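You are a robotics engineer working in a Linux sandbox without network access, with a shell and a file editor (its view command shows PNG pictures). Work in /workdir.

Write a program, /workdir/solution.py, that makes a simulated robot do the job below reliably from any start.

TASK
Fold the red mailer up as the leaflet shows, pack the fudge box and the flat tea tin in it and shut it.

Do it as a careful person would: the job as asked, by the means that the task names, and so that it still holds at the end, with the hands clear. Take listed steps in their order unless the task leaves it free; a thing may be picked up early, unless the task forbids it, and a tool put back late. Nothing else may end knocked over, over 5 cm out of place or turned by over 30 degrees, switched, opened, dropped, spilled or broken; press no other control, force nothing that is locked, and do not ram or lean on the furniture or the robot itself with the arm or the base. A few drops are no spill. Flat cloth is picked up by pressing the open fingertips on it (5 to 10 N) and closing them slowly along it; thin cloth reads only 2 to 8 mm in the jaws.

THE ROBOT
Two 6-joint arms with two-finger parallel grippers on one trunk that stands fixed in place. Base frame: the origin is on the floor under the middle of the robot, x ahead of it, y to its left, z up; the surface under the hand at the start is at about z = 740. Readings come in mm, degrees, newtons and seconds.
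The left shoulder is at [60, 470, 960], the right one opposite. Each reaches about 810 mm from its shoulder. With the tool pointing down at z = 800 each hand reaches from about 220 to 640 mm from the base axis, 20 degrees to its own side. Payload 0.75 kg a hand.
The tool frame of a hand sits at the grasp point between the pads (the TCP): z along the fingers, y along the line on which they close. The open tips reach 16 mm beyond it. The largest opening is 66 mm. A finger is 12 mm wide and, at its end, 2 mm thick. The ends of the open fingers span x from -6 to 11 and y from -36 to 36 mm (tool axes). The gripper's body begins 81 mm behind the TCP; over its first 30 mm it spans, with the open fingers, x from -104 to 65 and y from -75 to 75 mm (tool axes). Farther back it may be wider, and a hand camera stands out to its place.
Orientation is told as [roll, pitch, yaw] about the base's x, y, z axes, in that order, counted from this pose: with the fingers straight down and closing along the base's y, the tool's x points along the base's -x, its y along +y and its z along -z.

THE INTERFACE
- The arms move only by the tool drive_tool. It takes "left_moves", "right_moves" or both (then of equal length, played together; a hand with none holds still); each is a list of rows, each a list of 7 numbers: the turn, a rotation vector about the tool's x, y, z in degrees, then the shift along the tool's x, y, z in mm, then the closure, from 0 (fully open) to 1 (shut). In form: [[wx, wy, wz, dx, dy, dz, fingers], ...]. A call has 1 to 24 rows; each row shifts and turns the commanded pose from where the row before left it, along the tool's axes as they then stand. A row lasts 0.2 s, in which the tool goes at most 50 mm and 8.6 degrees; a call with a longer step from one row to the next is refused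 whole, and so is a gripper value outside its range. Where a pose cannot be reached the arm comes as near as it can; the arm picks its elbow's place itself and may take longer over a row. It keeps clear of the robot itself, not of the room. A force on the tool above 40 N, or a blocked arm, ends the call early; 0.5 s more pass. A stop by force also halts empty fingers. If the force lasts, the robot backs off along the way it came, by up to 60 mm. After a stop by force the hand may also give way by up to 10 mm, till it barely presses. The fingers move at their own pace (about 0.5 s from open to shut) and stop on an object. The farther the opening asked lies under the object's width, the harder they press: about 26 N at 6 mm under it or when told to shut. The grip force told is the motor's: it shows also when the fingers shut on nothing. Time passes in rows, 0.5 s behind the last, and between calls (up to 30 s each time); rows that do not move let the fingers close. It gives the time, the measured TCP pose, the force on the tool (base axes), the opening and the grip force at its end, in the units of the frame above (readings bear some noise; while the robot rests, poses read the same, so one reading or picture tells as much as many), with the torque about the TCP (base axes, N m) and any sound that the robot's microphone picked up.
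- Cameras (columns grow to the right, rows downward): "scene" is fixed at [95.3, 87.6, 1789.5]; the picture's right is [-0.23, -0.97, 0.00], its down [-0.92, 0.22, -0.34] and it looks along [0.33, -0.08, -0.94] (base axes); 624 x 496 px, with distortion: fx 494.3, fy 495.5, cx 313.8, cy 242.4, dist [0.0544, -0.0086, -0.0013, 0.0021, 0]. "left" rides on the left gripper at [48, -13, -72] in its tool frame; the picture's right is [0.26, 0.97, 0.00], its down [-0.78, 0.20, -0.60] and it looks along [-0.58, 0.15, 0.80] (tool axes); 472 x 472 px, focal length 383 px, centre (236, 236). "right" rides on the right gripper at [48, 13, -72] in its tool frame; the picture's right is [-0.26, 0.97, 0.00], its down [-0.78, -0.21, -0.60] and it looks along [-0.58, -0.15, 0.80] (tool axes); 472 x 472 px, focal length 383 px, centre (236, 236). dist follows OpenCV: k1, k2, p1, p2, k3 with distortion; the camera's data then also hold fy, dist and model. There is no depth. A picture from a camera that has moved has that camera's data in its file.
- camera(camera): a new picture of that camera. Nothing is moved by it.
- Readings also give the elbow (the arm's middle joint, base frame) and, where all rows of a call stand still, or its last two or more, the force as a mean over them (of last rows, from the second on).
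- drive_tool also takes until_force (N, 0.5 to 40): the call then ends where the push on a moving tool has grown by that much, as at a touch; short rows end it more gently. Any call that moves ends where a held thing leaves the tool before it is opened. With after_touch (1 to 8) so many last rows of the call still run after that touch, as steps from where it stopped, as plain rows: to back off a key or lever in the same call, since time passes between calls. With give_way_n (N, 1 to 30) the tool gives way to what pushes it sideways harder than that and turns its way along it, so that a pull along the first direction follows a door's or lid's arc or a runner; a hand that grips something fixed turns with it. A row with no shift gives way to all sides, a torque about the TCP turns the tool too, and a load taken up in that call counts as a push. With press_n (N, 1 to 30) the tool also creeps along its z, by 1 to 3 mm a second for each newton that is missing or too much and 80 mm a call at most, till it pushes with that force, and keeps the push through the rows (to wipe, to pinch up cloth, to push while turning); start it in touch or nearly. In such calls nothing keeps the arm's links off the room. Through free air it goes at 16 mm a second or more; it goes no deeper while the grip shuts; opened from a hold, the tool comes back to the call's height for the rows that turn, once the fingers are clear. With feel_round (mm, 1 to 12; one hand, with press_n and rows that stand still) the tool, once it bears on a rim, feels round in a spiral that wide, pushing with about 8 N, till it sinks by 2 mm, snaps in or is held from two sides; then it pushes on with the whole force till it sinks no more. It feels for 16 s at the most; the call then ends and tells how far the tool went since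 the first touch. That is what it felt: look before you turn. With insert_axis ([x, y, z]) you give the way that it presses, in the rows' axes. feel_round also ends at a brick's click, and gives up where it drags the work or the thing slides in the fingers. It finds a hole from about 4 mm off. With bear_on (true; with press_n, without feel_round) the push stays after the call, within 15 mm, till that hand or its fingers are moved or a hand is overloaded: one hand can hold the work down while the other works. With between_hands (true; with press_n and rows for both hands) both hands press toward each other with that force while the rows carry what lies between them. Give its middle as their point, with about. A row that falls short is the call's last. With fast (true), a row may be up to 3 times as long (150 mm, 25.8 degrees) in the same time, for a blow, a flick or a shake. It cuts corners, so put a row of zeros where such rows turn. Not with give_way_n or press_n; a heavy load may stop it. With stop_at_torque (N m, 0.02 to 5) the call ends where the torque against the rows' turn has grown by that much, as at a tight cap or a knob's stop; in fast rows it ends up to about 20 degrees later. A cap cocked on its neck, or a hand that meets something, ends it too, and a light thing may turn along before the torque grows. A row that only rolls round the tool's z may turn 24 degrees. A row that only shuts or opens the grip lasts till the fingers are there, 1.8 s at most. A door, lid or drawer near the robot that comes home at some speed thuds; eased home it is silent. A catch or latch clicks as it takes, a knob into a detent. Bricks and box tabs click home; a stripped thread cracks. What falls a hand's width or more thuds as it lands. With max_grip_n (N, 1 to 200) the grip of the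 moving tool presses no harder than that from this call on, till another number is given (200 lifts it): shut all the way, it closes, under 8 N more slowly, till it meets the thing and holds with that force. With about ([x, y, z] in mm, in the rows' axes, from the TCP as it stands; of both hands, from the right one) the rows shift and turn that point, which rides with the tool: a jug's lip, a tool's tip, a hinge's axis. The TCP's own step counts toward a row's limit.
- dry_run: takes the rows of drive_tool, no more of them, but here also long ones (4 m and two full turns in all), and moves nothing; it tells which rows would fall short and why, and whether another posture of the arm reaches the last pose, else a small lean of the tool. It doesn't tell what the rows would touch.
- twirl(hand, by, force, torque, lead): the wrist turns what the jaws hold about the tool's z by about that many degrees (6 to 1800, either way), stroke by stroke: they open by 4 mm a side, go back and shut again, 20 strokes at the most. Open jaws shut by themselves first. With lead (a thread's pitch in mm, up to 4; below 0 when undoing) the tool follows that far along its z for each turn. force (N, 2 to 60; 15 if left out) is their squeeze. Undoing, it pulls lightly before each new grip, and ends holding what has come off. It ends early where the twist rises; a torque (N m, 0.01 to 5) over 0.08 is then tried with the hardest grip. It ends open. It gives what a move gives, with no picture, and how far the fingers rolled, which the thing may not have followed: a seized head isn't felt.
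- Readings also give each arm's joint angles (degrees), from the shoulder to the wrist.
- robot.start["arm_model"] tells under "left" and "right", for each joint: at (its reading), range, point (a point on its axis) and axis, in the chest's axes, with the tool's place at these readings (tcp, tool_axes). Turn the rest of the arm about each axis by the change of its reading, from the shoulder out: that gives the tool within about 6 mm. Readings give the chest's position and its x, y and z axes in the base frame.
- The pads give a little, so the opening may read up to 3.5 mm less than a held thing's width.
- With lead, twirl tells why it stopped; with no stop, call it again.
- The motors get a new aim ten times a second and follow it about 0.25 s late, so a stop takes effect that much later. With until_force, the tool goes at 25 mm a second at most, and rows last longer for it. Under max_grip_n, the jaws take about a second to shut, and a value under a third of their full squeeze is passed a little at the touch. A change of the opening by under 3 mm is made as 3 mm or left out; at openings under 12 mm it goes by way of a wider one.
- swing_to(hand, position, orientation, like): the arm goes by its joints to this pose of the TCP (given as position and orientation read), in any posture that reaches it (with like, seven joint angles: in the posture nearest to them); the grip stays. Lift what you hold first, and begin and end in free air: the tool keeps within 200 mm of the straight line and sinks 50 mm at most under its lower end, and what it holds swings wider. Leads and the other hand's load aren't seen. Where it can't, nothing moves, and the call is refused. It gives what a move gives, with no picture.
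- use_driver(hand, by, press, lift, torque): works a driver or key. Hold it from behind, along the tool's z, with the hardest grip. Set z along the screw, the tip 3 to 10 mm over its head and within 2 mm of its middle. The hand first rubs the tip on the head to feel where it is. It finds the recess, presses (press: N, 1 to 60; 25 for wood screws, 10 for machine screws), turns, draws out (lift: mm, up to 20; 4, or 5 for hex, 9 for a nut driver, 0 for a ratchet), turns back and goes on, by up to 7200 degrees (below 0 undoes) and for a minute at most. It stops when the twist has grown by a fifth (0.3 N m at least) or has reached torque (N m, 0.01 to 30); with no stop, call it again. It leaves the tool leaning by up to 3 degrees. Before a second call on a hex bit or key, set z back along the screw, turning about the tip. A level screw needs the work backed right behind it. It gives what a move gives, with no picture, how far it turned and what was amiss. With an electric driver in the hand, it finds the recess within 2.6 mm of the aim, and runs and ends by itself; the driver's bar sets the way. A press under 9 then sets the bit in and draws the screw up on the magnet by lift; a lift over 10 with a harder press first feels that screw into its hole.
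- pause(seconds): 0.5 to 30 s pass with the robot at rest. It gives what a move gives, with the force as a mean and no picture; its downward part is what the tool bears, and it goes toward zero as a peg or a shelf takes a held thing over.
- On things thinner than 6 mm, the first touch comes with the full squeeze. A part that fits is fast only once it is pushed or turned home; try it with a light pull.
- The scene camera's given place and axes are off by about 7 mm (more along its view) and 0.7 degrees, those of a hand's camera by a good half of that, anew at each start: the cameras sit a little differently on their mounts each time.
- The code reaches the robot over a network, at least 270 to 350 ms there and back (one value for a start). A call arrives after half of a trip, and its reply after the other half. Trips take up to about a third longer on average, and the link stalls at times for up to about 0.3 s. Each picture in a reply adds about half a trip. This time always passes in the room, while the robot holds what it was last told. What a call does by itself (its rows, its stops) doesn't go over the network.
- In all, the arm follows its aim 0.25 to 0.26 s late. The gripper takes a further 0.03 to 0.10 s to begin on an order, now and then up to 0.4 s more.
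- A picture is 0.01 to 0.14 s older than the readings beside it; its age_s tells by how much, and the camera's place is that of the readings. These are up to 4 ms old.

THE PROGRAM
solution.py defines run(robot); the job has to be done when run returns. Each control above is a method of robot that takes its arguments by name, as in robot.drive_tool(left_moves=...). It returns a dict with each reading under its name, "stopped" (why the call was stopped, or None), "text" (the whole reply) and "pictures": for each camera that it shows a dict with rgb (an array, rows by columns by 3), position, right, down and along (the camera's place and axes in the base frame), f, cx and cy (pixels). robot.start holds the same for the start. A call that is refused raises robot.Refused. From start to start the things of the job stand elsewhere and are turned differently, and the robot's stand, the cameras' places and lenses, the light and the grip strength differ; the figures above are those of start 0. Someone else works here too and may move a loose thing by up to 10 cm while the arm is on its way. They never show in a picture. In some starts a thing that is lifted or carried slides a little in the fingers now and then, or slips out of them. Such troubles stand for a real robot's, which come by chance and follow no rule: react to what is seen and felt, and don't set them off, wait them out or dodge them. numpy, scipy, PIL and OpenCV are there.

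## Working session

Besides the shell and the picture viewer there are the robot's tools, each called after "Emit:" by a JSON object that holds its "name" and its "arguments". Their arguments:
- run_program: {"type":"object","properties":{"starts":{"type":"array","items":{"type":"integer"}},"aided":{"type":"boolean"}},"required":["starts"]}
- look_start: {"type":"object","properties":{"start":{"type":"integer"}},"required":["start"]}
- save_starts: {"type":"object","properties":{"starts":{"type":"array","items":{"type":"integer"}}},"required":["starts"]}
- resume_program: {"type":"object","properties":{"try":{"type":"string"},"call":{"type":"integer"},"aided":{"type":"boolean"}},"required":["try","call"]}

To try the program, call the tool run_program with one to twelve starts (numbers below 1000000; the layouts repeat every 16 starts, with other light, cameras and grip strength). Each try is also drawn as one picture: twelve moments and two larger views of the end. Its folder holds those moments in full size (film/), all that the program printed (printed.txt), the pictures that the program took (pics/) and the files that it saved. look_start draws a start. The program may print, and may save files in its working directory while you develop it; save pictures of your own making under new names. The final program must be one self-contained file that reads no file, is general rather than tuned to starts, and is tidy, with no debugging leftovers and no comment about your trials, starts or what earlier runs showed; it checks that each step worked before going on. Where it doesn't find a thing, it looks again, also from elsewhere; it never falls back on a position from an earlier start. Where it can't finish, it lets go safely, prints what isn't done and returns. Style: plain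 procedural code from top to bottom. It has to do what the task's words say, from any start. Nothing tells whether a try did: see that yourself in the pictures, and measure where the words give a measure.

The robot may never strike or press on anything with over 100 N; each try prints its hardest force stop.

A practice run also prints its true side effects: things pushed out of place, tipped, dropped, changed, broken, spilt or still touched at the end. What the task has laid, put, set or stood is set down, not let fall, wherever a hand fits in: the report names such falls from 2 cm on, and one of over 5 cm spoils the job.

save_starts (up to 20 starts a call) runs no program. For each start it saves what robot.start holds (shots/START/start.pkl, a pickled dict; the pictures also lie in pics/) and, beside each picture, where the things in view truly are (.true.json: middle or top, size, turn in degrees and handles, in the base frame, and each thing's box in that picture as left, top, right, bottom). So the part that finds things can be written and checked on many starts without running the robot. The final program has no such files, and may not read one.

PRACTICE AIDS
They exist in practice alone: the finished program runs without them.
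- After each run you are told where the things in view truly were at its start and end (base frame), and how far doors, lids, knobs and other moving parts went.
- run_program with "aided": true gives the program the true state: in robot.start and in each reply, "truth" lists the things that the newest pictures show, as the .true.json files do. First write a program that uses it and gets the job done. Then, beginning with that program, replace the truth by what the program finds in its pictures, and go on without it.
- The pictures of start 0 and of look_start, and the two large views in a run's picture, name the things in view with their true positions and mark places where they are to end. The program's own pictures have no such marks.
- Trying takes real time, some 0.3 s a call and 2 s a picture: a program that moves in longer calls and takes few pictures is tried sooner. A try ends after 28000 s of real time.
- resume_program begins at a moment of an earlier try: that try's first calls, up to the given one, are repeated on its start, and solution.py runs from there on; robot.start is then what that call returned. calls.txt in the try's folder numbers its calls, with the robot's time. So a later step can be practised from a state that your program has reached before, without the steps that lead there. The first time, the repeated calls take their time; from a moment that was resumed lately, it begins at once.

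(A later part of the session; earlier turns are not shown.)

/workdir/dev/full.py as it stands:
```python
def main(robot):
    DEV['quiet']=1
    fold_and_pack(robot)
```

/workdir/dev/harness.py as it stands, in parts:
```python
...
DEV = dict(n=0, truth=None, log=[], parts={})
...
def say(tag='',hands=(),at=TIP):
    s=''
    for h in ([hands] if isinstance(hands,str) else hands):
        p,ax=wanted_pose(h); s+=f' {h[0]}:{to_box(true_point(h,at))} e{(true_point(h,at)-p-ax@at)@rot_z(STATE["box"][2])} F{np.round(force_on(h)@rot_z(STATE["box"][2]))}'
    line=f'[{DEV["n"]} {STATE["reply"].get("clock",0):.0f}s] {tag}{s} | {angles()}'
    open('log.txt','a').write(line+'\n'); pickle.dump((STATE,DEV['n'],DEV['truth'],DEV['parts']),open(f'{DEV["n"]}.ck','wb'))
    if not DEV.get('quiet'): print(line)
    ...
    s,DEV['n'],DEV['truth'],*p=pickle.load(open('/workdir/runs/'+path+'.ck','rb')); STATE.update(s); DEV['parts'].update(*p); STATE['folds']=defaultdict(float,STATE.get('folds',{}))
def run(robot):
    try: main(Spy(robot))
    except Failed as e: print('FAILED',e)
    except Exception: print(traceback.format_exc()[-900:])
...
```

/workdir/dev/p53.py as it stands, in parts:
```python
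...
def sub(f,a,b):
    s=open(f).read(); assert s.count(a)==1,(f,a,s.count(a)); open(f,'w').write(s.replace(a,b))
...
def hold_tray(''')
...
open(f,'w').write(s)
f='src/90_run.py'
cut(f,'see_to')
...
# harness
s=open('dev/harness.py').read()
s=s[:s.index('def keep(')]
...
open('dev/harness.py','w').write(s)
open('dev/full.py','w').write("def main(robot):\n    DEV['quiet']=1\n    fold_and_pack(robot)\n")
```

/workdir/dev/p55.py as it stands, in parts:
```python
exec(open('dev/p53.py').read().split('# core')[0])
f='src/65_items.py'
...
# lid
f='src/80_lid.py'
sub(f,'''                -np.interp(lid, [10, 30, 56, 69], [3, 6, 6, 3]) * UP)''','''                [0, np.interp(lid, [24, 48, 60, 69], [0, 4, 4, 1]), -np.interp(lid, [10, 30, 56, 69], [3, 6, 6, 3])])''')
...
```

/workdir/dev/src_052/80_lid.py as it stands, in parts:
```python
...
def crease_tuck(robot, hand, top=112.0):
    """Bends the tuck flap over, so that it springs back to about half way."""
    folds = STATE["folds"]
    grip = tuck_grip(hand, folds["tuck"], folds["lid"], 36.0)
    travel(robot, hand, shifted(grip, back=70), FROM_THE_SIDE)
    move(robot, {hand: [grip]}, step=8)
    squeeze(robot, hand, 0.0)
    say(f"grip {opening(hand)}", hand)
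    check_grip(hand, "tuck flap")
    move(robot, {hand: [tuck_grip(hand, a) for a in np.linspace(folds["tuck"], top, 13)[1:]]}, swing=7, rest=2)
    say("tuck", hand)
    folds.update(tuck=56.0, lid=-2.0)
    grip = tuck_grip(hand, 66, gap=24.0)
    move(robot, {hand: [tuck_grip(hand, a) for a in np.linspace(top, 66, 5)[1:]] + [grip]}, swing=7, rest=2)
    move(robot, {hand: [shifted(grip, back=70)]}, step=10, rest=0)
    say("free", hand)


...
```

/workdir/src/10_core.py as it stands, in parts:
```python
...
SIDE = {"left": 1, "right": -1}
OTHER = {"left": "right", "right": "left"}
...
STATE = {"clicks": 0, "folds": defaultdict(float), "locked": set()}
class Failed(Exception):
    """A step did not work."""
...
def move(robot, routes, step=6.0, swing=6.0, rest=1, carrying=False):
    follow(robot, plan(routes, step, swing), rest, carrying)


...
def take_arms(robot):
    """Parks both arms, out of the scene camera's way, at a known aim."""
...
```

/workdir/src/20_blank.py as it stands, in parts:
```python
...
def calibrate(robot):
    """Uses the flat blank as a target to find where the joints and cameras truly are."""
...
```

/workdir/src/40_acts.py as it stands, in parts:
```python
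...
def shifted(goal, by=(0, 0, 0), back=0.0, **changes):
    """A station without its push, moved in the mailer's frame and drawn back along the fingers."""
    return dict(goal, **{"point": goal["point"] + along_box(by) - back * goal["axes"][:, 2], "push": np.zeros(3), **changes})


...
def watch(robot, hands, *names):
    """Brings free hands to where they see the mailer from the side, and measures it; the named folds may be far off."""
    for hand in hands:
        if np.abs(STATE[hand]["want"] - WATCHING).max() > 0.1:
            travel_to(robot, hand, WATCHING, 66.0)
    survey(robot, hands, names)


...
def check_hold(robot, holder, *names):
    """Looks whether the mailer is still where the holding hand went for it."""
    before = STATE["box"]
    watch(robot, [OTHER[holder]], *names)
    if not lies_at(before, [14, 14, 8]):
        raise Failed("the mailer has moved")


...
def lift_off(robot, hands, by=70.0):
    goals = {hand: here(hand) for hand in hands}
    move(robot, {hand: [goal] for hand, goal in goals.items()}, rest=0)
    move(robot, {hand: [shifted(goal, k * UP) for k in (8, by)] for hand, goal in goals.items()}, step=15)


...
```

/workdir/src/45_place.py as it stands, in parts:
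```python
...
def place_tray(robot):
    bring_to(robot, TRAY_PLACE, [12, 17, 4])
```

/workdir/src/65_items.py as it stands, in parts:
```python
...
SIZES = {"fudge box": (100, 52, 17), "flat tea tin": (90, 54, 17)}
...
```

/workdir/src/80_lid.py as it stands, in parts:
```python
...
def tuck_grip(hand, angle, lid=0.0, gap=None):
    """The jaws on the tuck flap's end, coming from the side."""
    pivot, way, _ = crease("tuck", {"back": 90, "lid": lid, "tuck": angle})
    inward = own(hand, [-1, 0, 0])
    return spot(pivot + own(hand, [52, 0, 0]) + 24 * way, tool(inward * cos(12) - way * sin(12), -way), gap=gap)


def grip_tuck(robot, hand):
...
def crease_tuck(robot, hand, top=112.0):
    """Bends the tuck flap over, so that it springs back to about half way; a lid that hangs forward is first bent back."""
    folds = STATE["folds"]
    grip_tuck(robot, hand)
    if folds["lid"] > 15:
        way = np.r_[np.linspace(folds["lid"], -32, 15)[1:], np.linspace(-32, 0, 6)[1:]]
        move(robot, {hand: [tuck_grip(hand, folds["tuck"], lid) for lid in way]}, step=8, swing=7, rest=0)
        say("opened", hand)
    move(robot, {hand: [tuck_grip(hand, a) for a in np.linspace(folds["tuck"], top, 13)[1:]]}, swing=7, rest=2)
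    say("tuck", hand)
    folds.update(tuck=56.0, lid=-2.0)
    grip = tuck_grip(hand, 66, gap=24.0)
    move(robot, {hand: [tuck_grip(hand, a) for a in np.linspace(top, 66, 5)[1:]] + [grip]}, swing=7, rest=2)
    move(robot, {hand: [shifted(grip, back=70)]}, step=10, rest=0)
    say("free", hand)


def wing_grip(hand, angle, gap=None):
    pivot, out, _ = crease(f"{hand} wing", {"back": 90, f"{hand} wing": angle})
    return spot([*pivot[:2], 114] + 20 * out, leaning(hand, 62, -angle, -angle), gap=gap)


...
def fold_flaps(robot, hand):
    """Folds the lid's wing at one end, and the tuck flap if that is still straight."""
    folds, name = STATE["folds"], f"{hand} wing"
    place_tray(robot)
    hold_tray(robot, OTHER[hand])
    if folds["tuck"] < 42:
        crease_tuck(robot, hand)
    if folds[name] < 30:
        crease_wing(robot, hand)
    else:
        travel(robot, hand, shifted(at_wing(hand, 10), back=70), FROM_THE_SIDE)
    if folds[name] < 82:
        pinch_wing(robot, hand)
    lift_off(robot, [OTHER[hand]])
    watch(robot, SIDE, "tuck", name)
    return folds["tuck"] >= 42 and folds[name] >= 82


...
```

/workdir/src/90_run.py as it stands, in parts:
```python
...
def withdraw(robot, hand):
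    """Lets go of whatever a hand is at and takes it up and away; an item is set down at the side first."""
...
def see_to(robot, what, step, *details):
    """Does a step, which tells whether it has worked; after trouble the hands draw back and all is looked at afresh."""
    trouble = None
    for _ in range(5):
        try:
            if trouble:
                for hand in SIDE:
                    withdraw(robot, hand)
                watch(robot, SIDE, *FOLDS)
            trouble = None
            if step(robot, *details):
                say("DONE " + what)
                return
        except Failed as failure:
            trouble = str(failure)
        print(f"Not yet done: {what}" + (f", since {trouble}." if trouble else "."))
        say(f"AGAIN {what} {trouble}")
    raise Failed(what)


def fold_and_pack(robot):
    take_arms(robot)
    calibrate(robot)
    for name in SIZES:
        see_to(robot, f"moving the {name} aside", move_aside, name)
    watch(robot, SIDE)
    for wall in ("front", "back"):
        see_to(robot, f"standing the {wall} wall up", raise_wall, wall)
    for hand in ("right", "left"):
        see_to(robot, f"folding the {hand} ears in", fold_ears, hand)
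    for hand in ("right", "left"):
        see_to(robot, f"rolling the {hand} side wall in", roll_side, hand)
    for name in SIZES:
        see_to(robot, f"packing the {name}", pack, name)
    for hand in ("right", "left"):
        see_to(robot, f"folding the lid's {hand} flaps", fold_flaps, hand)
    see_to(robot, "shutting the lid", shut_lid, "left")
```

```bash
cd /workdir; cat > dev/p60.py <<'EOF'
exec(open('dev/p53.py').read().split('# core')[0])
sub('src/80_lid.py','''    """Bends the tuck flap over, so that it springs back to about half way; a lid that hangs forward is first bent back."""
    folds = STATE["folds"]
    grip_tuck(robot, hand)
    if folds["lid"] > 15:
        way = np.r_[np.linspace(folds["lid"], -32, 15)[1:], np.linspace(-32, 0, 6)[1:]]
        move(robot, {hand: [tuck_grip(hand, folds["tuck"], lid) for lid in way]}, step=8, swing=7, rest=0)
        say("opened", hand)
''','''    """Bends the tuck flap over, so that it springs back to about half way."""
    folds = STATE["folds"]
    grip_tuck(robot, hand)
''')
sub('src/80_lid.py','''def wing_grip(''','''def reopen_lid(robot, hand):
    """Bends a lid that hangs forward back by its tuck flap, so that it springs to about upright."""
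    folds = STATE["folds"]
    hold_tray(robot, OTHER[hand])
    grip_tuck(robot, hand)
    way = np.r_[np.linspace(folds["lid"], -32, 15)[1:], np.linspace(-32, 0, 6)[1:]]
    move(robot, {hand: [tuck_grip(hand, folds["tuck"], lid) for lid in way]}, step=6, swing=5, rest=0)
    say("opened", hand)
    folds["lid"] = 2.0
    grip = tuck_grip(hand, folds["tuck"], gap=24.0)
    move(robot, {hand: [grip]}, rest=2)
    move(robot, {hand: [shifted(grip, back=70)]}, step=10, rest=0)
    lift_off(robot, [OTHER[hand]])
    watch(robot, SIDE, "lid", "tuck")


def wing_grip(''')
sub('src/80_lid.py','''    place_tray(robot)
    hold_tray(robot, OTHER[hand])
    if folds["lid"] > 15:
        crease_tuck(robot, hand)
        check_hold(robot, OTHER[hand], "lid", "tuck")
    route =''','''    if folds["lid"] > 15:
        reopen_lid(robot, hand)
    place_tray(robot)
    hold_tray(robot, OTHER[hand])
    route =''')
s=open('src/90_run.py').read()
s=s[:s.index('def fold_and_pack')]+'''def prepare(robot):
    take_arms(robot)
    calibrate(robot)


def survey_blank(robot):
    watch(robot, SIDE)
    return True


STEPS = ([(f"moving the {name} aside", move_aside, name) for name in SIZES]
         + [("measuring the flat mailer", survey_blank)]
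         + [(f"standing the {wall} wall up", raise_wall, wall) for wall in ("front", "back")]
         + [(f"folding the {hand} ears in", fold_ears, hand) for hand in ("right", "left")]
         + [(f"rolling the {hand} side wall in", roll_side, hand) for hand in ("right", "left")]
         + [(f"packing the {name}", pack, name) for name in SIZES]
         + [(f"folding the lid's {hand} flaps", fold_flaps, hand) for hand in ("right", "left")]
         + [("shutting the lid", shut_lid, "left")])


def run(robot):
    to_do = list(STEPS)
    try:
        take_arms(robot)
        calibrate(robot)
        while to_do:
            see_to(robot, *to_do[0])
            to_do.pop(0)
        print("The mailer is folded, packed and shut.")
    except (Failed, robot.Refused) as failure:
        print(f"Giving up: {failure}. Not done: " + "; ".join(step[0] for step in to_do) + ".")
        for hand in SIDE:
            try:
                if "aim" in STATE[hand]:
                    withdraw(robot, hand)
            except (Failed, robot.Refused) as failure:
                print(f"The {hand} hand could not draw back: {failure}.")
'''
s=s.replace('''def prepare(robot):
    take_arms(robot)
    calibrate(robot)


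''','').replace('    raise Failed(what)','    raise Failed(f"{what} has not worked")')
open('src/90_run.py','w').write(s)
sub('dev/harness.py','def run(robot):','_run=run\ndef run(robot):')
open('dev/full.py','w').write("def main(robot):\n    DEV['quiet']=1\n    _run(robot)\n")
EOF
python3 dev/p60.py && dev/b.sh dev/full.py
```

```text
built
```

Emit:
{"name": "run_program", "arguments": {"starts": [16,17,18,19,21,26,28,30,31], "aided": true}}

```text
start 16: the program ran to its end; ended at 1816 s after 652 calls; force stops 1, the hardest at 40 N; side effects: none; picture: runs/060_start16/film.png
truly, at the start (base frame, mm): red mailer middle [405.0, -6.0, 741.0], turned 131.0 degrees; fudge box middle [398.0, 407.0, 748.0], turned -116.0 degrees; red mailer inside top [402.0, -9.0, 743.0], turned 131.0 degrees; flat tea tin middle [391.0, -290.0, 748.0], turned 57.0 degrees; red mailer right front ear middle [395.0, 127.0, 741.0], turned to -0.0 degrees (shut 90.0, open 0.0); red mailer right inner wall middle [287.0, 131.0, 741.0], turned to -0.0 degrees (shut 90.0, open 0.0); red mailer right wall top middle [307.0, 107.0, 741.0], turned to -0.0 degrees (shut 90.0, open 0.0); red mailer lid middle [285.0, -110.0, 741.0], turned to -0.0 degrees (shut 90.0, open 0.0); red mailer left lid wing middle [348.0, -185.0, 741.0], turned to 0.0 degrees (shut 90.0, open 0.0); red mailer right outer wall middle [328.0, 83.0, 741.0], turned to -0.0 degrees (shut 90.0, open 0.0); red mailer tuck flap middle [228.0, -159.0, 741.0], turned to -0.0 degrees (shut 90.0, open 0.0); red mailer back wall middle [344.0, -59.0, 741.0], turned to -0.0 degrees (shut 90.0, open 0.0); red mailer left back ear middle [416.0, -139.0, 741.0], turned to 0.0 degrees (shut 90.0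, open 0.0); red mailer front wall middle [466.0, 46.0, 741.0], turned to 0.0 degrees (shut 90.0, open 0.0); red mailer right lid wing middle [220.0, -36.0, 741.0], turned to 0.0 degrees (shut 90.0, open 0.0); red mailer right back ear middle [275.0, 24.0, 741.0], turned to 0.0 degrees (shut 90.0, open 0.0)
truly, at the end (base frame, mm): red mailer left wall top middle [384.0, 80.0, 799.0], turned to 92.3 degrees (shut 90.0, open 0.0); red mailer right wall top middle [383.0, -91.0, 799.0], turned to 92.7 degrees (shut 90.0, open 0.0); red mailer left outer wall middle [385.0, 83.0, 771.0], turned to 89.5 degrees (shut 90.0, open 0.0); red mailer right outer wall middle [383.0, -94.0, 771.0], turned to 89.5 degrees (shut 90.0, open 0.0); red mailer left lid wing middle [385.0, 72.0, 776.0], turned to 88.9 degrees (shut 90.0, open 0.0); red mailer left inner wall middle [384.0, 76.0, 771.0], turned to 87.0 degrees (shut 90.0, open 0.0); red mailer right lid wing middle [384.0, -83.0, 776.0], turned to 89.0 degrees (shut 90.0, open 0.0); red mailer right inner wall middle [383.0, -87.0, 771.0], turned to 86.5 degrees (shut 90.0, open 0.0); red mailer lid middle [384.0, -6.0, 797.0], turned to 91.4 degrees (shut 90.0, open 0.0); red mailer front wall middle [332.0, -5.0, 770.0], turned to 89.2 degrees (shut 90.0, open 0.0); red mailer tuck flap middle [335.0, -5.0, 769.0], turned to 88.2 degrees (shut 90.0, open 0.0); red mailer back wall middle [435.0, -6.0, 771.0], turned to 91.2 degrees (shut 90.0, open 0.0)
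truly, parts that move: red mailer right front ear turns from 90 (shut) to 0 (open) degrees: -0 at the start, -23.9 to 165.3 on the way, 89.4 at the end; red mailer right inner wall turns from 90 (shut) to 0 (open) degrees: -0 at the start, -0.1 to 110.3 on the way, 86.5 at the end; red mailer right wall top turns from 90 (shut) to 0 (open) degrees: -0 at the start, -0 to 94.9 on the way, 92.7 at the end; red mailer lid turns from 90 (shut) to 0 (open) degrees: -0 at the start, -25 to 91.4 on the way, 91.4 at the end; red mailer left lid wing turns from 90 (shut) to 0 (open) degrees: 0 at the start, -0.9 to 163 on the way, 88.9 at the end; red mailer right outer wall turns from 90 (shut) to 0 (open) degrees: -0 at the start, -0.1 to 91.1 on the way, 89.5 at the end; red mailer tuck flap turns from 90 (shut) to 0 (open) degrees: -0 at the start, -0 to 124.9 on the way, 88.2 at the end; red mailer back wall turns from 90 (shut) to 0 (open) degrees: -0 at the start, -0.1 to 145 on the way, 91.2 at the end
Not yet done: standing the front wall up, since a move was stopped (stopped in row 2 (right hand): the force on the tool passed its limit at 40 N (the readings are from after the stop); the commanded pose is now the measured one).
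The mailer is folded, packed and shut.

start 17: the program ran to its end; ended at 1672 s after 584 calls; force stops 1, the hardest at 40 N; side effects: none; picture: runs/060_start17/film.png
truly, at the start (base frame, mm): red mailer middle [337.0, 51.0, 741.0], turned -102.0 degrees; fudge box middle [276.0, 298.0, 748.0], turned -10.0 degrees; red mailer inside top [341.0, 50.0, 743.0], turned -102.0 degrees; flat tea tin middle [333.0, -232.0, 748.0], turned 34.0 degrees; red mailer right wall top middle [305.0, -95.0, 741.0], turned to -0.0 degrees (shut 90.0, open 0.0); red mailer right inner wall middle [299.0, -126.0, 741.0], turned to -0.0 degrees (shut 90.0, open 0.0); red mailer left wall top middle [368.0, 198.0, 741.0], turned to -0.0 degrees (shut 90.0, open 0.0); red mailer left outer wall middle [361.0, 166.0, 741.0], turned to -0.0 degrees (shut 90.0, open 0.0); red mailer left inner wall middle [375.0, 229.0, 741.0], turned to -0.0 degrees (shut 90.0, open 0.0); red mailer right outer wall middle [312.0, -64.0, 741.0], turned to -0.0 degrees (shut 90.0, open 0.0); red mailer right back ear middle [391.0, -70.0, 741.0], turned to 0.0 degrees (shut 90.0, open 0.0); red mailer left back ear middle [437.0, 140.0, 741.0], turned to 0.0 degrees (shut 90.0, open 0.0); red mailer left front ear middle [282.0, 173.0, 741.0], turned to -0.0 degrees (shut 90.0, open 0.0); red mailer right front ear middle [237.0, -37.0, 741.0], turned to -0.0 degrees (shut 90.0, open 0.0); red mailer right lid wing middle [472.0, -78.0, 741.0], turned to 0.0 degrees (shut 90.0, open 0.0); red mailer back wall middle [416.0, 34.0, 741.0], turned to -0.0 degrees (shut 90.0, open 0.0)
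truly, at the end (base frame, mm): red mailer left wall top middle [378.0, 86.0, 799.0], turned to 92.0 degrees (shut 90.0, open 0.0); red mailer right wall top middle [380.0, -85.0, 799.0], turned to 92.7 degrees (shut 90.0, open 0.0); red mailer left outer wall middle [378.0, 89.0, 771.0], turned to 89.5 degrees (shut 90.0, open 0.0); red mailer left lid wing middle [379.0, 78.0, 776.0], turned to 88.9 degrees (shut 90.0, open 0.0); red mailer right outer wall middle [380.0, -88.0, 771.0], turned to 89.5 degrees (shut 90.0, open 0.0); red mailer left inner wall middle [378.0, 82.0, 771.0], turned to 87.3 degrees (shut 90.0, open 0.0); red mailer right lid wing middle [381.0, -77.0, 776.0], turned to 88.9 degrees (shut 90.0, open 0.0); red mailer right inner wall middle [380.0, -81.0, 771.0], turned to 86.6 degrees (shut 90.0, open 0.0); red mailer lid middle [379.0, 0.0, 797.0], turned to 91.3 degrees (shut 90.0, open 0.0); red mailer front wall middle [327.0, 0.0, 770.0], turned to 89.2 degrees (shut 90.0, open 0.0); red mailer tuck flap middle [330.0, 0.0, 769.0], turned to 88.2 degrees (shut 90.0, open 0.0); red mailer back wall middle [430.0, 1.0, 771.0], turned to 91.3 degrees (shut 90.0, open 0.0)
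truly, parts that move: red mailer right wall top turns from 90 (shut) to 0 (open) degrees: -0 at the start, -0 to 93.9 on the way, 92.7 at the end; red mailer right inner wall turns from 90 (shut) to 0 (open) degrees: -0 at the start, -0.1 to 110.8 on the way, 86.6 at the end; red mailer left wall top turns from 90 (shut) to 0 (open) degrees: -0 at the start, -0.3 to 94.9 on the way, 92 at the end; red mailer left outer wall turns from 90 (shut) to 0 (open) degrees: -0 at the start, -0.1 to 90.5 on the way, 89.5 at the end; red mailer left inner wall turns from 90 (shut) to 0 (open) degrees: -0 at the start, -0.1 to 110 on the way, 87.3 at the end; red mailer right outer wall turns from 90 (shut) to 0 (open) degrees: -0 at the start, -0.1 to 90.5 on the way, 89.5 at the end; red mailer right back ear turns from 90 (shut) to 0 (open) degrees: 0 at the start, -29.4 to 161.9 on the way, 89.4 at the end; red mailer left back ear turns from 90 (shut) to 0 (open) degrees: 0 at the start, -10.2 to 160.3 on the way, 89.4 at the end
Not yet done: standing the front wall up, since a move was stopped (stopped in row 5 (right hand): the force on the tool passed its limit at 40 N (the readings are from after the stop); the commanded pose is now the measured one).
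The mailer is folded, packed and shut.

start 18: the program ran to its end; ended at 1598 s after 570 calls; force stops 0; side effects: none; picture: runs/060_start18/film.png
truly, at the start (base frame, mm): red mailer middle [398.0, -40.0, 741.0], turned -17.0 degrees; fudge box middle [325.0, 394.0, 748.0], turned 12.0 degrees; red mailer inside top [399.0, -36.0, 743.0], turned -17.0 degrees; flat tea tin middle [418.0, -250.0, 748.0], turned 36.0 degrees; red mailer tuck flap middle [466.0, 184.0, 741.0], turned to -0.0 degrees (shut 90.0, open 0.0); red mailer lid middle [444.0, 112.0, 741.0], turned to -0.0 degrees (shut 90.0, open 0.0); red mailer left lid wing middle [350.0, 141.0, 741.0], turned to 0.0 degrees (shut 90.0, open 0.0); red mailer right lid wing middle [538.0, 84.0, 741.0], turned to 0.0 degrees (shut 90.0, open 0.0); red mailer back wall middle [421.0, 37.0, 741.0], turned to -0.0 degrees (shut 90.0, open 0.0); red mailer left back ear middle [318.0, 66.0, 741.0], turned to 0.0 degrees (shut 90.0, open 0.0); red mailer left front ear middle [272.0, -85.0, 741.0], turned to -0.0 degrees (shut 90.0, open 0.0); red mailer right back ear middle [524.0, 4.0, 741.0], turned to 0.0 degrees (shut 90.0, open 0.0); red mailer left outer wall middle [285.0, -6.0, 741.0], turned to -0.0 degrees (shut 90.0, open 0.0); red mailer left wall top middle [254.0, 3.0, 741.0], turned to -0.0 degrees (shut 90.0, open 0.0); red mailer front wall middle [375.0, -117.0, 741.0], turned to 0.0 degrees (shut 90.0, open 0.0); red mailer left inner wall middle [224.0, 12.0, 741.0], turned to -0.0 degrees (shut 90.0, open 0.0)
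truly, at the end (base frame, mm): red mailer left wall top middle [369.0, 90.0, 799.0], turned to 92.7 degrees (shut 90.0, open 0.0); red mailer right wall top middle [380.0, -80.0, 799.0], turned to 92.9 degrees (shut 90.0, open 0.0); red mailer left outer wall middle [369.0, 93.0, 771.0], turned to 89.5 degrees (shut 90.0, open 0.0); red mailer left lid wing middle [371.0, 82.0, 776.0], turned to 88.9 degrees (shut 90.0, open 0.0); red mailer left inner wall middle [369.0, 86.0, 771.0], turned to 86.6 degrees (shut 90.0, open 0.0); red mailer right outer wall middle [380.0, -83.0, 771.0], turned to 89.5 degrees (shut 90.0, open 0.0); red mailer right lid wing middle [380.0, -72.0, 776.0], turned to 88.9 degrees (shut 90.0, open 0.0); red mailer right inner wall middle [379.0, -76.0, 771.0], turned to 86.4 degrees (shut 90.0, open 0.0); red mailer lid middle [375.0, 5.0, 797.0], turned to 91.3 degrees (shut 90.0, open 0.0); red mailer back wall middle [425.0, 8.0, 771.0], turned to 91.3 degrees (shut 90.0, open 0.0); red mailer tuck flap middle [326.0, 2.0, 769.0], turned to 88.2 degrees (shut 90.0, open 0.0); red mailer front wall middle [323.0, 2.0, 770.0], turned to 89.2 degrees (shut 90.0, open 0.0); teal shorts middle [402.0, -687.0, 773.0], its own corners (two of the hem, then the upper outer ends) [[461.0, -776.0, 748.0], [481.0, -679.0, 746.0], [451.0, -645.0, 765.0], [434.0, -617.0, 746.0]], the middle of its top edge [451.0, -609.0, 767.0], 18% lying open
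truly, parts that move: red mailer tuck flap turns from 90 (shut) to 0 (open) degrees: -0 at the start, -0 to 130.5 on the way, 88.2 at the end; red mailer lid turns from 90 (shut) to 0 (open) degrees: -0 at the start, -28.9 to 91.4 on the way, 91.3 at the end; red mailer left lid wing turns from 90 (shut) to 0 (open) degrees: 0 at the start, -0.5 to 162.2 on the way, 88.9 at the end; red mailer right lid wing turns from 90 (shut) to 0 (open) degrees: 0 at the start, -2.8 to 159.4 on the way, 88.9 at the end; red mailer back wall turns from 90 (shut) to 0 (open) degrees: -0 at the start, -0.1 to 144.5 on the way, 91.3 at the end; red mailer left back ear turns from 90 (shut) to 0 (open) degrees: 0 at the start, -9.6 to 162.1 on the way, 89.4 at the end; red mailer left front ear turns from 90 (shut) to 0 (open) degrees: -0 at the start, -22.1 to 166.1 on the way, 89.4 at the end; red mailer right back ear turns from 90 (shut) to 0 (open) degrees: 0 at the start, -29 to 165.2 on the way, 89.4 at the end
The mailer is folded, packed and shut.

start 19: the program ran to its end; ended at 1621 s after 576 calls; force stops 0; side effects: none; picture: runs/060_start19/film.png
truly, at the start (base frame, mm): red mailer middle [381.0, 89.0, 741.0], turned -154.0 degrees; fudge box middle [421.0, 300.0, 748.0], turned -4.0 degrees; red mailer inside top [383.0, 85.0, 743.0], turned -154.0 degrees; flat tea tin middle [393.0, -224.0, 748.0], turned 11.0 degrees; red mailer right back ear middle [320.0, -30.0, 741.0], turned to 0.0 degrees (shut 90.0, open 0.0); red mailer right lid wing middle [364.0, -98.0, 741.0], turned to 0.0 degrees (shut 90.0, open 0.0); red mailer back wall middle [417.0, 16.0, 741.0], turned to -0.0 degrees (shut 90.0, open 0.0); red mailer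 lid middle [452.0, -54.0, 741.0], turned to -0.0 degrees (shut 90.0, open 0.0); red mailer right outer wall middle [276.0, 37.0, 741.0], turned to -0.0 degrees (shut 90.0, open 0.0); red mailer right wall top middle [247.0, 22.0, 741.0], turned to -0.0 degrees (shut 90.0, open 0.0); red mailer right inner wall middle [218.0, 8.0, 741.0], turned to -0.0 degrees (shut 90.0, open 0.0); red mailer tuck flap middle [485.0, -122.0, 741.0], turned to -0.0 degrees (shut 90.0, open 0.0); red mailer left front ear middle [442.0, 207.0, 741.0], turned to -0.0 degrees (shut 90.0, open 0.0); red mailer right front ear middle [250.0, 112.0, 741.0], turned to -0.0 degrees (shut 90.0, open 0.0); red mailer left lid wing middle [540.0, -11.0, 741.0], turned to 0.0 degrees (shut 90.0, open 0.0); red mailer left back ear middle [512.0, 65.0, 741.0], turned to 0.0 degrees (shut 90.0, open 0.0)
truly, at the end (base frame, mm): red mailer right wall top middle [376.0, -86.0, 799.0], turned to 93.3 degrees (shut 90.0, open 0.0); red mailer left wall top middle [373.0, 84.0, 799.0], turned to 92.6 degrees (shut 90.0, open 0.0); red mailer right outer wall middle [376.0, -89.0, 771.0], turned to 89.5 degrees (shut 90.0, open 0.0); red mailer left outer wall middle [372.0, 88.0, 771.0], turned to 89.5 degrees (shut 90.0, open 0.0); red mailer right lid wing middle [376.0, -78.0, 776.0], turned to 89.3 degrees (shut 90.0, open 0.0); red mailer left lid wing middle [374.0, 77.0, 776.0], turned to 88.9 degrees (shut 90.0, open 0.0); red mailer right inner wall middle [376.0, -82.0, 771.0], turned to 86.0 degrees (shut 90.0, open 0.0); red mailer left inner wall middle [373.0, 81.0, 771.0], turned to 86.6 degrees (shut 90.0, open 0.0); red mailer lid middle [374.0, -1.0, 797.0], turned to 91.3 degrees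 (shut 90.0, open 0.0); red mailer front wall middle [322.0, -2.0, 770.0], turned to 89.2 degrees (shut 90.0, open 0.0); red mailer tuck flap middle [325.0, -2.0, 770.0], turned to 88.3 degrees (shut 90.0, open 0.0); red mailer back wall middle [425.0, 0.0, 771.0], turned to 91.3 degrees (shut 90.0, open 0.0)
truly, parts that move: red mailer right back ear turns from 90 (shut) to 0 (open) degrees: 0 at the start, -28.3 to 162.4 on the way, 89.4 at the end; red mailer right lid wing turns from 90 (shut) to 0 (open) degrees: 0 at the start, -1 to 166.1 on the way, 89.3 at the end; red mailer back wall turns from 90 (shut) to 0 (open) degrees: -0 at the start, -0.1 to 144.5 on the way, 91.3 at the end; red mailer lid turns from 90 (shut) to 0 (open) degrees: -0 at the start, -22.1 to 91.3 on the way, 91.3 at the end; red mailer right outer wall turns from 90 (shut) to 0 (open) degrees: -0 at the start, -0.1 to 90.7 on the way, 89.5 at the end; red mailer right wall top turns from 90 (shut) to 0 (open) degrees: -0 at the start, -0 to 95.5 on the way, 93.3 at the end; red mailer right inner wall turns from 90 (shut) to 0 (open) degrees: -0 at the start, -0 to 109.4 on the way, 86 at the end; red mailer tuck flap turns from 90 (shut) to 0 (open) degrees: -0 at the start, -0 to 126.5 on the way, 88.3 at the end
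The mailer is folded, packed and shut.

start 21: the program ran to its end; ended at 1538 s after 549 calls; force stops 0; side effects: none; picture: runs/060_start21/film.png
truly, at the start (base frame, mm): red mailer middle [357.0, 87.0, 741.0], turned -74.0 degrees; fudge box middle [500.0, 326.0, 748.0], turned 103.0 degrees; red mailer inside top [361.0, 89.0, 743.0], turned -74.0 degrees; flat tea tin middle [343.0, -228.0, 748.0], turned -18.0 degrees; red mailer right front ear middle [310.0, -37.0, 741.0], turned to -0.0 degrees (shut 90.0, open 0.0); red mailer right wall top middle [397.0, -57.0, 741.0], turned to -0.0 degrees (shut 90.0, open 0.0); red mailer right inner wall middle [406.0, -87.0, 741.0], turned to -0.0 degrees (shut 90.0, open 0.0); red mailer right outer wall middle [389.0, -26.0, 741.0], turned to -0.0 degrees (shut 90.0, open 0.0); red mailer right back ear middle [462.0, 5.0, 741.0], turned to 0.0 degrees (shut 90.0, open 0.0); red mailer left back ear middle [404.0, 212.0, 741.0], turned to 0.0 degrees (shut 90.0, open 0.0); red mailer left inner wall middle [308.0, 262.0, 741.0], turned to -0.0 degrees (shut 90.0, open 0.0); red mailer left wall top middle [317.0, 232.0, 741.0], turned to -0.0 degrees (shut 90.0, open 0.0); red mailer front wall middle [280.0, 66.0, 741.0], turned to 0.0 degrees (shut 90.0, open 0.0); red mailer left lid wing middle [484.0, 225.0, 741.0], turned to 0.0 degrees (shut 90.0, open 0.0); red mailer left outer wall middle [325.0, 201.0, 741.0], turned to -0.0 degrees (shut 90.0, open 0.0); red mailer back wall middle [435.0, 109.0, 741.0], turned to -0.0 degrees (shut 90.0, open 0.0)
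truly, at the end (base frame, mm): red mailer right wall top middle [390.0, -87.0, 800.0], turned to 87.3 degrees (shut 90.0, open 0.0); red mailer left wall top middle [386.0, 83.0, 800.0], turned to 88.5 degrees (shut 90.0, open 0.0); red mailer right outer wall middle [390.0, -91.0, 771.0], turned to 89.5 degrees (shut 90.0, open 0.0); red mailer left outer wall middle [386.0, 86.0, 771.0], turned to 89.5 degrees (shut 90.0, open 0.0); red mailer right lid wing middle [390.0, -79.0, 776.0], turned to 88.9 degrees (shut 90.0, open 0.0); red mailer right inner wall middle [389.0, -83.0, 772.0], turned to 91.9 degrees (shut 90.0, open 0.0); red mailer left lid wing middle [387.0, 75.0, 776.0], turned to 88.9 degrees (shut 90.0, open 0.0); red mailer left inner wall middle [386.0, 79.0, 772.0], turned to 90.8 degrees (shut 90.0, open 0.0); red mailer lid middle [388.0, -2.0, 797.0], turned to 91.3 degrees (shut 90.0, open 0.0); red mailer front wall middle [336.0, -3.0, 770.0], turned to 89.2 degrees (shut 90.0, open 0.0); red mailer tuck flap middle [339.0, -3.0, 769.0], turned to 88.2 degrees (shut 90.0, open 0.0); red mailer back wall middle [439.0, -1.0, 771.0], turned to 91.2 degrees (shut 90.0, open 0.0)
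truly, parts that move: red mailer right front ear turns from 90 (shut) to 0 (open) degrees: -0 at the start, -22.5 to 166.2 on the way, 89.4 at the end; red mailer right wall top turns from 90 (shut) to 0 (open) degrees: -0 at the start, -0 to 88.5 on the way, 87.3 at the end; red mailer right inner wall turns from 90 (shut) to 0 (open) degrees: -0 at the start, -0 to 110.7 on the way, 91.9 at the end; red mailer right outer wall turns from 90 (shut) to 0 (open) degrees: -0 at the start, -0 to 91.1 on the way, 89.5 at the end; red mailer right back ear turns from 90 (shut) to 0 (open) degrees: 0 at the start, -29.3 to 162.1 on the way, 89.4 at the end; red mailer left back ear turns from 90 (shut) to 0 (open) degrees: 0 at the start, -10.4 to 159.2 on the way, 89.4 at the end; red mailer left inner wall turns from 90 (shut) to 0 (open) degrees: -0 at the start, -0 to 110.1 on the way, 90.8 at the end; red mailer left wall top turns from 90 (shut) to 0 (open) degrees: -0 at the start, -0.5 to 90.4 on the way, 88.5 at the end
The mailer is folded, packed and shut.

start 26: the program ran to its end; ended at 1691 s after 595 calls; force stops 1, the hardest at 40 N; side effects: none; picture: runs/060_start26/film.png
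truly, at the start (base frame, mm): red mailer middle [366.0, -89.0, 741.0], turned -137.0 degrees; fudge box middle [296.0, 330.0, 748.0], turned -81.0 degrees; red mailer inside top [369.0, -92.0, 743.0], turned -137.0 degrees; flat tea tin middle [267.0, -403.0, 748.0], turned 108.0 degrees; red mailer left front ear middle [390.0, 42.0, 741.0], turned to -0.0 degrees (shut 90.0, open 0.0); red mailer front wall middle [311.0, -30.0, 741.0], turned to 0.0 degrees (shut 90.0, open 0.0); red mailer right lid wing middle [403.0, -273.0, 741.0], turned to 0.0 degrees (shut 90.0, open 0.0); red mailer left outer wall middle [452.0, -9.0, 741.0], turned to -0.0 degrees (shut 90.0, open 0.0); red mailer left wall top middle [475.0, 13.0, 741.0], turned to -0.0 degrees (shut 90.0, open 0.0); red mailer right back ear middle [341.0, -220.0, 741.0], turned to 0.0 degrees (shut 90.0, open 0.0); red mailer left inner wall middle [498.0, 35.0, 741.0], turned to -0.0 degrees (shut 90.0, open 0.0); red mailer lid middle [475.0, -205.0, 741.0], turned to -0.0 degrees (shut 90.0, open 0.0); red mailer tuck flap middle [526.0, -260.0, 741.0], turned to -0.0 degrees (shut 90.0, open 0.0); red mailer back wall middle [421.0, -148.0, 741.0], turned to -0.0 degrees (shut 90.0, open 0.0); red mailer right wall top middle [256.0, -191.0, 741.0], turned to -0.0 degrees (shut 90.0, open 0.0); red mailer right outer wall middle [280.0, -169.0, 741.0], turned to -0.0 degrees (shut 90.0, open 0.0)
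truly, at the end (base frame, mm): red mailer right wall top middle [387.0, -87.0, 799.0], turned to 92.7 degrees (shut 90.0, open 0.0); red mailer left wall top middle [392.0, 84.0, 799.0], turned to 90.6 degrees (shut 90.0, open 0.0); red mailer right outer wall middle [387.0, -90.0, 771.0], turned to 89.5 degrees (shut 90.0, open 0.0); red mailer left outer wall middle [392.0, 87.0, 771.0], turned to 89.5 degrees (shut 90.0, open 0.0); red mailer right lid wing middle [388.0, -79.0, 776.0], turned to 88.9 degrees (shut 90.0, open 0.0); red mailer left lid wing middle [392.0, 76.0, 776.0], turned to 88.9 degrees (shut 90.0, open 0.0); red mailer right inner wall middle [387.0, -83.0, 771.0], turned to 86.6 degrees (shut 90.0, open 0.0); red mailer left inner wall middle [392.0, 80.0, 771.0], turned to 88.7 degrees (shut 90.0, open 0.0); red mailer lid middle [390.0, -2.0, 797.0], turned to 91.3 degrees (shut 90.0, open 0.0); red mailer front wall middle [337.0, 0.0, 770.0], turned to 89.2 degrees (shut 90.0, open 0.0); red mailer tuck flap middle [340.0, 0.0, 769.0], turned to 88.2 degrees (shut 90.0, open 0.0); red mailer back wall middle [440.0, -3.0, 771.0], turned to 91.2 degrees (shut 90.0, open 0.0)
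truly, parts that move: red mailer left front ear turns from 90 (shut) to 0 (open) degrees: -0 at the start, -23.5 to 168.6 on the way, 89.4 at the end; red mailer front wall turns from 90 (shut) to 0 (open) degrees: 0 at the start, 0 to 145 on the way, 89.2 at the end; red mailer right lid wing turns from 90 (shut) to 0 (open) degrees: 0 at the start, 0 to 161.3 on the way, 88.9 at the end; red mailer left outer wall turns from 90 (shut) to 0 (open) degrees: -0 at the start, -0.1 to 90.5 on the way, 89.5 at the end; red mailer left wall top turns from 90 (shut) to 0 (open) degrees: -0 at the start, -0.3 to 98.1 on the way, 90.6 at the end; red mailer right back ear turns from 90 (shut) to 0 (open) degrees: 0 at the start, -30.1 to 163.4 on the way, 89.4 at the end; red mailer left inner wall turns from 90 (shut) to 0 (open) degrees: -0 at the start, -0.1 to 110.1 on the way, 88.7 at the end; red mailer lid turns from 90 (shut) to 0 (open) degrees: -0 at the start, -26.2 to 91.4 on the way, 91.3 at the end
Not yet done: standing the front wall up, since a move was stopped (stopped in row 2 (right hand): the force on the tool passed its limit at 40 N (the readings are from after the stop); the commanded pose is now the measured one).
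The mailer is folded, packed and shut.

start 28: the program ran to its end; ended at 1635 s after 588 calls; force stops 0; side effects: none; picture: runs/060_start28/film.png
truly, at the start (base frame, mm): red mailer middle [372.0, -49.0, 741.0], turned -102.0 degrees; fudge box middle [351.0, 414.0, 748.0], turned 106.0 degrees; red mailer inside top [376.0, -50.0, 743.0], turned -102.0 degrees; flat tea tin middle [360.0, -397.0, 748.0], turned 118.0 degrees; red mailer left front ear middle [318.0, 72.0, 741.0], turned to -0.0 degrees (shut 90.0, open 0.0); red mailer right front ear middle [272.0, -138.0, 741.0], turned to -0.0 degrees (shut 90.0, open 0.0); red mailer left outer wall middle [397.0, 66.0, 741.0], turned to -0.0 degrees (shut 90.0, open 0.0); red mailer front wall middle [294.0, -32.0, 741.0], turned to 0.0 degrees (shut 90.0, open 0.0); red mailer left wall top middle [404.0, 97.0, 741.0], turned to -0.0 degrees (shut 90.0, open 0.0); red mailer right outer wall middle [348.0, -164.0, 741.0], turned to -0.0 degrees (shut 90.0, open 0.0); red mailer left inner wall middle [411.0, 128.0, 741.0], turned to -0.0 degrees (shut 90.0, open 0.0); red mailer right wall top middle [341.0, -196.0, 741.0], turned to -0.0 degrees (shut 90.0, open 0.0); red mailer right inner wall middle [334.0, -226.0, 741.0], turned to -0.0 degrees (shut 90.0, open 0.0); red mailer right back ear middle [427.0, -171.0, 741.0], turned to 0.0 degrees (shut 90.0, open 0.0); red mailer left back ear middle [472.0, 39.0, 741.0], turned to 0.0 degrees (shut 90.0, open 0.0); red mailer back wall middle [451.0, -66.0, 741.0], turned to -0.0 degrees (shut 90.0, open 0.0)
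truly, at the end (base frame, mm): red mailer right wall top middle [387.0, -87.0, 799.0], turned to 92.9 degrees (shut 90.0, open 0.0); red mailer left wall top middle [389.0, 84.0, 800.0], turned to 87.8 degrees (shut 90.0, open 0.0); red mailer right outer wall middle [387.0, -90.0, 771.0], turned to 89.5 degrees (shut 90.0, open 0.0); red mailer left outer wall middle [389.0, 87.0, 771.0], turned to 89.5 degrees (shut 90.0, open 0.0); red mailer right lid wing middle [388.0, -79.0, 776.0], turned to 88.9 degrees (shut 90.0, open 0.0); red mailer right inner wall middle [387.0, -83.0, 771.0], turned to 86.4 degrees (shut 90.0, open 0.0); red mailer left lid wing middle [389.0, 76.0, 776.0], turned to 88.9 degrees (shut 90.0, open 0.0); red mailer left inner wall middle [389.0, 80.0, 772.0], turned to 91.5 degrees (shut 90.0, open 0.0); red mailer lid middle [388.0, -2.0, 797.0], turned to 91.3 degrees (shut 90.0, open 0.0); red mailer front wall middle [336.0, -1.0, 770.0], turned to 89.2 degrees (shut 90.0, open 0.0); red mailer tuck flap middle [339.0, -1.0, 770.0], turned to 88.2 degrees (shut 90.0, open 0.0); red mailer back wall middle [439.0, -2.0, 771.0], turned to 91.2 degrees (shut 90.0, open 0.0)
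truly, parts that move: red mailer left front ear turns from 90 (shut) to 0 (open) degrees: -0 at the start, -23.1 to 165.1 on the way, 89.4 at the end; red mailer right front ear turns from 90 (shut) to 0 (open) degrees: -0 at the start, -23 to 165.8 on the way, 89.4 at the end; red mailer left outer wall turns from 90 (shut) to 0 (open) degrees: -0 at the start, -0 to 90.5 on the way, 89.5 at the end; red mailer front wall turns from 90 (shut) to 0 (open) degrees: 0 at the start, 0 to 144.9 on the way, 89.2 at the end; red mailer left wall top turns from 90 (shut) to 0 (open) degrees: -0 at the start, -0.2 to 93.6 on the way, 87.8 at the end; red mailer right outer wall turns from 90 (shut) to 0 (open) degrees: -0 at the start, -0.1 to 91 on the way, 89.5 at the end; red mailer left inner wall turns from 90 (shut) to 0 (open) degrees: -0 at the start, -0.1 to 109 on the way, 91.5 at the end; red mailer right wall top turns from 90 (shut) to 0 (open) degrees: -0 at the start, -0 to 94.2 on the way, 92.9 at the end
Not yet done: standing the front wall up, since the right front ear has not come up.
The mailer is folded, packed and shut.

start 30: the program ran to its end; ended at 1525 s after 538 calls; force stops 0; side effects: none; picture: runs/060_start30/film.png
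truly, at the start (base frame, mm): red mailer middle [375.0, 67.0, 741.0], turned -101.0 degrees; fudge box middle [428.0, 332.0, 748.0], turned 9.0 degrees; red mailer inside top [379.0, 67.0, 743.0], turned -101.0 degrees; flat tea tin middle [418.0, -258.0, 748.0], turned -52.0 degrees; red mailer left inner wall middle [408.0, 246.0, 741.0], turned to -0.0 degrees (shut 90.0, open 0.0); red mailer left wall top middle [403.0, 215.0, 741.0], turned to -0.0 degrees (shut 90.0, open 0.0); red mailer right inner wall middle [341.0, -111.0, 741.0], turned to -0.0 degrees (shut 90.0, open 0.0); red mailer right wall top middle [347.0, -80.0, 741.0], turned to -0.0 degrees (shut 90.0, open 0.0); red mailer left outer wall middle [397.0, 183.0, 741.0], turned to -0.0 degrees (shut 90.0, open 0.0); red mailer right outer wall middle [353.0, -48.0, 741.0], turned to -0.0 degrees (shut 90.0, open 0.0); red mailer left back ear middle [472.0, 158.0, 741.0], turned to 0.0 degrees (shut 90.0, open 0.0); red mailer right front ear middle [277.0, -23.0, 741.0], turned to -0.0 degrees (shut 90.0, open 0.0); red mailer right back ear middle [433.0, -53.0, 741.0], turned to 0.0 degrees (shut 90.0, open 0.0); red mailer left front ear middle [317.0, 188.0, 741.0], turned to -0.0 degrees (shut 90.0, open 0.0); red mailer left lid wing middle [550.0, 134.0, 741.0], turned to 0.0 degrees (shut 90.0, open 0.0); red mailer right lid wing middle [514.0, -58.0, 741.0], turned to 0.0 degrees (shut 90.0, open 0.0)
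truly, at the end (base frame, mm): red mailer left wall top middle [381.0, 87.0, 799.0], turned to 92.4 degrees (shut 90.0, open 0.0); red mailer right wall top middle [390.0, -83.0, 799.0], turned to 93.3 degrees (shut 90.0, open 0.0); red mailer left outer wall middle [381.0, 90.0, 771.0], turned to 89.5 degrees (shut 90.0, open 0.0); red mailer right outer wall middle [390.0, -86.0, 771.0], turned to 89.5 degrees (shut 90.0, open 0.0); red mailer left lid wing middle [383.0, 79.0, 776.0], turned to 88.9 degrees (shut 90.0, open 0.0); red mailer left inner wall middle [381.0, 83.0, 771.0], turned to 86.9 degrees (shut 90.0, open 0.0); red mailer right lid wing middle [390.0, -75.0, 776.0], turned to 88.9 degrees (shut 90.0, open 0.0); red mailer right inner wall middle [390.0, -79.0, 771.0], turned to 86.0 degrees (shut 90.0, open 0.0); red mailer lid middle [386.0, 2.0, 797.0], turned to 91.3 degrees (shut 90.0, open 0.0); red mailer front wall middle [334.0, -1.0, 770.0], turned to 89.2 degrees (shut 90.0, open 0.0); red mailer tuck flap middle [337.0, 0.0, 770.0], turned to 88.2 degrees (shut 90.0, open 0.0); red mailer back wall middle [436.0, 4.0, 771.0], turned to 91.2 degrees (shut 90.0, open 0.0)
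truly, parts that move: red mailer left inner wall turns from 90 (shut) to 0 (open) degrees: -0 at the start, -0.2 to 110.2 on the way, 86.9 at the end; red mailer left wall top turns from 90 (shut) to 0 (open) degrees: -0 at the start, -0 to 94.8 on the way, 92.4 at the end; red mailer right inner wall turns from 90 (shut) to 0 (open) degrees: -0 at the start, -0 to 109.6 on the way, 86 at the end; red mailer right wall top turns from 90 (shut) to 0 (open) degrees: -0 at the start, -0 to 94.6 on the way, 93.3 at the end; red mailer left outer wall turns from 90 (shut) to 0 (open) degrees: -0 at the start, -0 to 90.5 on the way, 89.5 at the end; red mailer right outer wall turns from 90 (shut) to 0 (open) degrees: -0 at the start, -0.1 to 90.8 on the way, 89.5 at the end; red mailer left back ear turns from 90 (shut) to 0 (open) degrees: 0 at the start, -10.5 to 161.6 on the way, 89.4 at the end; red mailer right front ear turns from 90 (shut) to 0 (open) degrees: -0 at the start, -22.4 to 166.2 on the way, 89.4 at the end
The mailer is folded, packed and shut.

start 31: the program ran to its end; ended at 1823 s after 635 calls; force stops 0; side effects: none; picture: runs/060_start31/film.png
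truly, at the start (base frame, mm): red mailer middle [369.0, -40.0, 741.0], turned -163.0 degrees; fudge box middle [386.0, 332.0, 748.0], turned -158.0 degrees; red mailer inside top [370.0, -44.0, 743.0], turned -163.0 degrees; flat tea tin middle [349.0, -436.0, 748.0], turned -16.0 degrees; red mailer left front ear middle [448.0, 67.0, 741.0], turned to -0.0 degrees (shut 90.0, open 0.0); red mailer front wall middle [345.0, 37.0, 741.0], turned to 0.0 degrees (shut 90.0, open 0.0); red mailer lid middle [416.0, -192.0, 741.0], turned to -0.0 degrees (shut 90.0, open 0.0); red mailer right lid wing middle [322.0, -221.0, 741.0], turned to 0.0 degrees (shut 90.0, open 0.0); red mailer back wall middle [392.0, -117.0, 741.0], turned to -0.0 degrees (shut 90.0, open 0.0); red mailer right back ear middle [289.0, -147.0, 741.0], turned to 0.0 degrees (shut 90.0, open 0.0); red mailer tuck flap middle [438.0, -264.0, 741.0], turned to -0.0 degrees (shut 90.0, open 0.0); red mailer left outer wall middle [481.0, -5.0, 741.0], turned to -0.0 degrees (shut 90.0, open 0.0); red mailer left wall top middle [512.0, 4.0, 741.0], turned to -0.0 degrees (shut 90.0, open 0.0); red mailer left lid wing middle [509.0, -164.0, 741.0], turned to 0.0 degrees (shut 90.0, open 0.0); red mailer left inner wall middle [542.0, 13.0, 741.0], turned to -0.0 degrees (shut 90.0, open 0.0); red mailer left back ear middle [495.0, -84.0, 741.0], turned to 0.0 degrees (shut 90.0, open 0.0)
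truly, at the end (base frame, mm): red mailer right wall top middle [392.0, -89.0, 799.0], turned to 93.5 degrees (shut 90.0, open 0.0); red mailer left wall top middle [388.0, 81.0, 800.0], turned to 81.9 degrees (shut 90.0, open 0.0); red mailer right outer wall middle [392.0, -93.0, 771.0], turned to 89.5 degrees (shut 90.0, open 0.0); red mailer left outer wall middle [388.0, 84.0, 771.0], turned to 89.6 degrees (shut 90.0, open 0.0); red mailer right lid wing middle [393.0, -81.0, 776.0], turned to 88.9 degrees (shut 90.0, open 0.0); red mailer right inner wall middle [392.0, -85.0, 771.0], turned to 85.8 degrees (shut 90.0, open 0.0); red mailer left lid wing middle [390.0, 73.0, 776.0], turned to 89.0 degrees (shut 90.0, open 0.0); red mailer left inner wall middle [388.0, 77.0, 772.0], turned to 97.3 degrees (shut 90.0, open 0.0); red mailer lid middle [391.0, -4.0, 797.0], turned to 91.3 degrees (shut 90.0, open 0.0); red mailer front wall middle [338.0, -5.0, 770.0], turned to 89.2 degrees (shut 90.0, open 0.0); red mailer tuck flap middle [341.0, -5.0, 769.0], turned to 88.2 degrees (shut 90.0, open 0.0); red mailer back wall middle [441.0, -3.0, 771.0], turned to 91.2 degrees (shut 90.0, open 0.0)
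truly, parts that move: red mailer left front ear turns from 90 (shut) to 0 (open) degrees: -0 at the start, -24.9 to 167.8 on the way, 89.4 at the end; red mailer front wall turns from 90 (shut) to 0 (open) degrees: 0 at the start, 0 to 145.6 on the way, 89.2 at the end; red mailer lid turns from 90 (shut) to 0 (open) degrees: -0 at the start, -21 to 91.4 on the way, 91.3 at the end; red mailer right lid wing turns from 90 (shut) to 0 (open) degrees: 0 at the start, -1.4 to 163.3 on the way, 88.9 at the end; red mailer back wall turns from 90 (shut) to 0 (open) degrees: -0 at the start, -0.4 to 144.8 on the way, 91.2 at the end; red mailer right back ear turns from 90 (shut) to 0 (open) degrees: 0 at the start, -28.8 to 161.6 on the way, 89.4 at the end; red mailer tuck flap turns from 90 (shut) to 0 (open) degrees: -0 at the start, -0 to 117.3 on the way, 88.2 at the end; red mailer left outer wall turns from 90 (shut) to 0 (open) degrees: -0 at the start, -0.2 to 90.5 on the way, 89.6 at the end
Not yet done: standing the front wall up.
Not yet done: rolling the right side wall in, since the right inner wall does not go down.
The mailer is folded, packed and shut.
```

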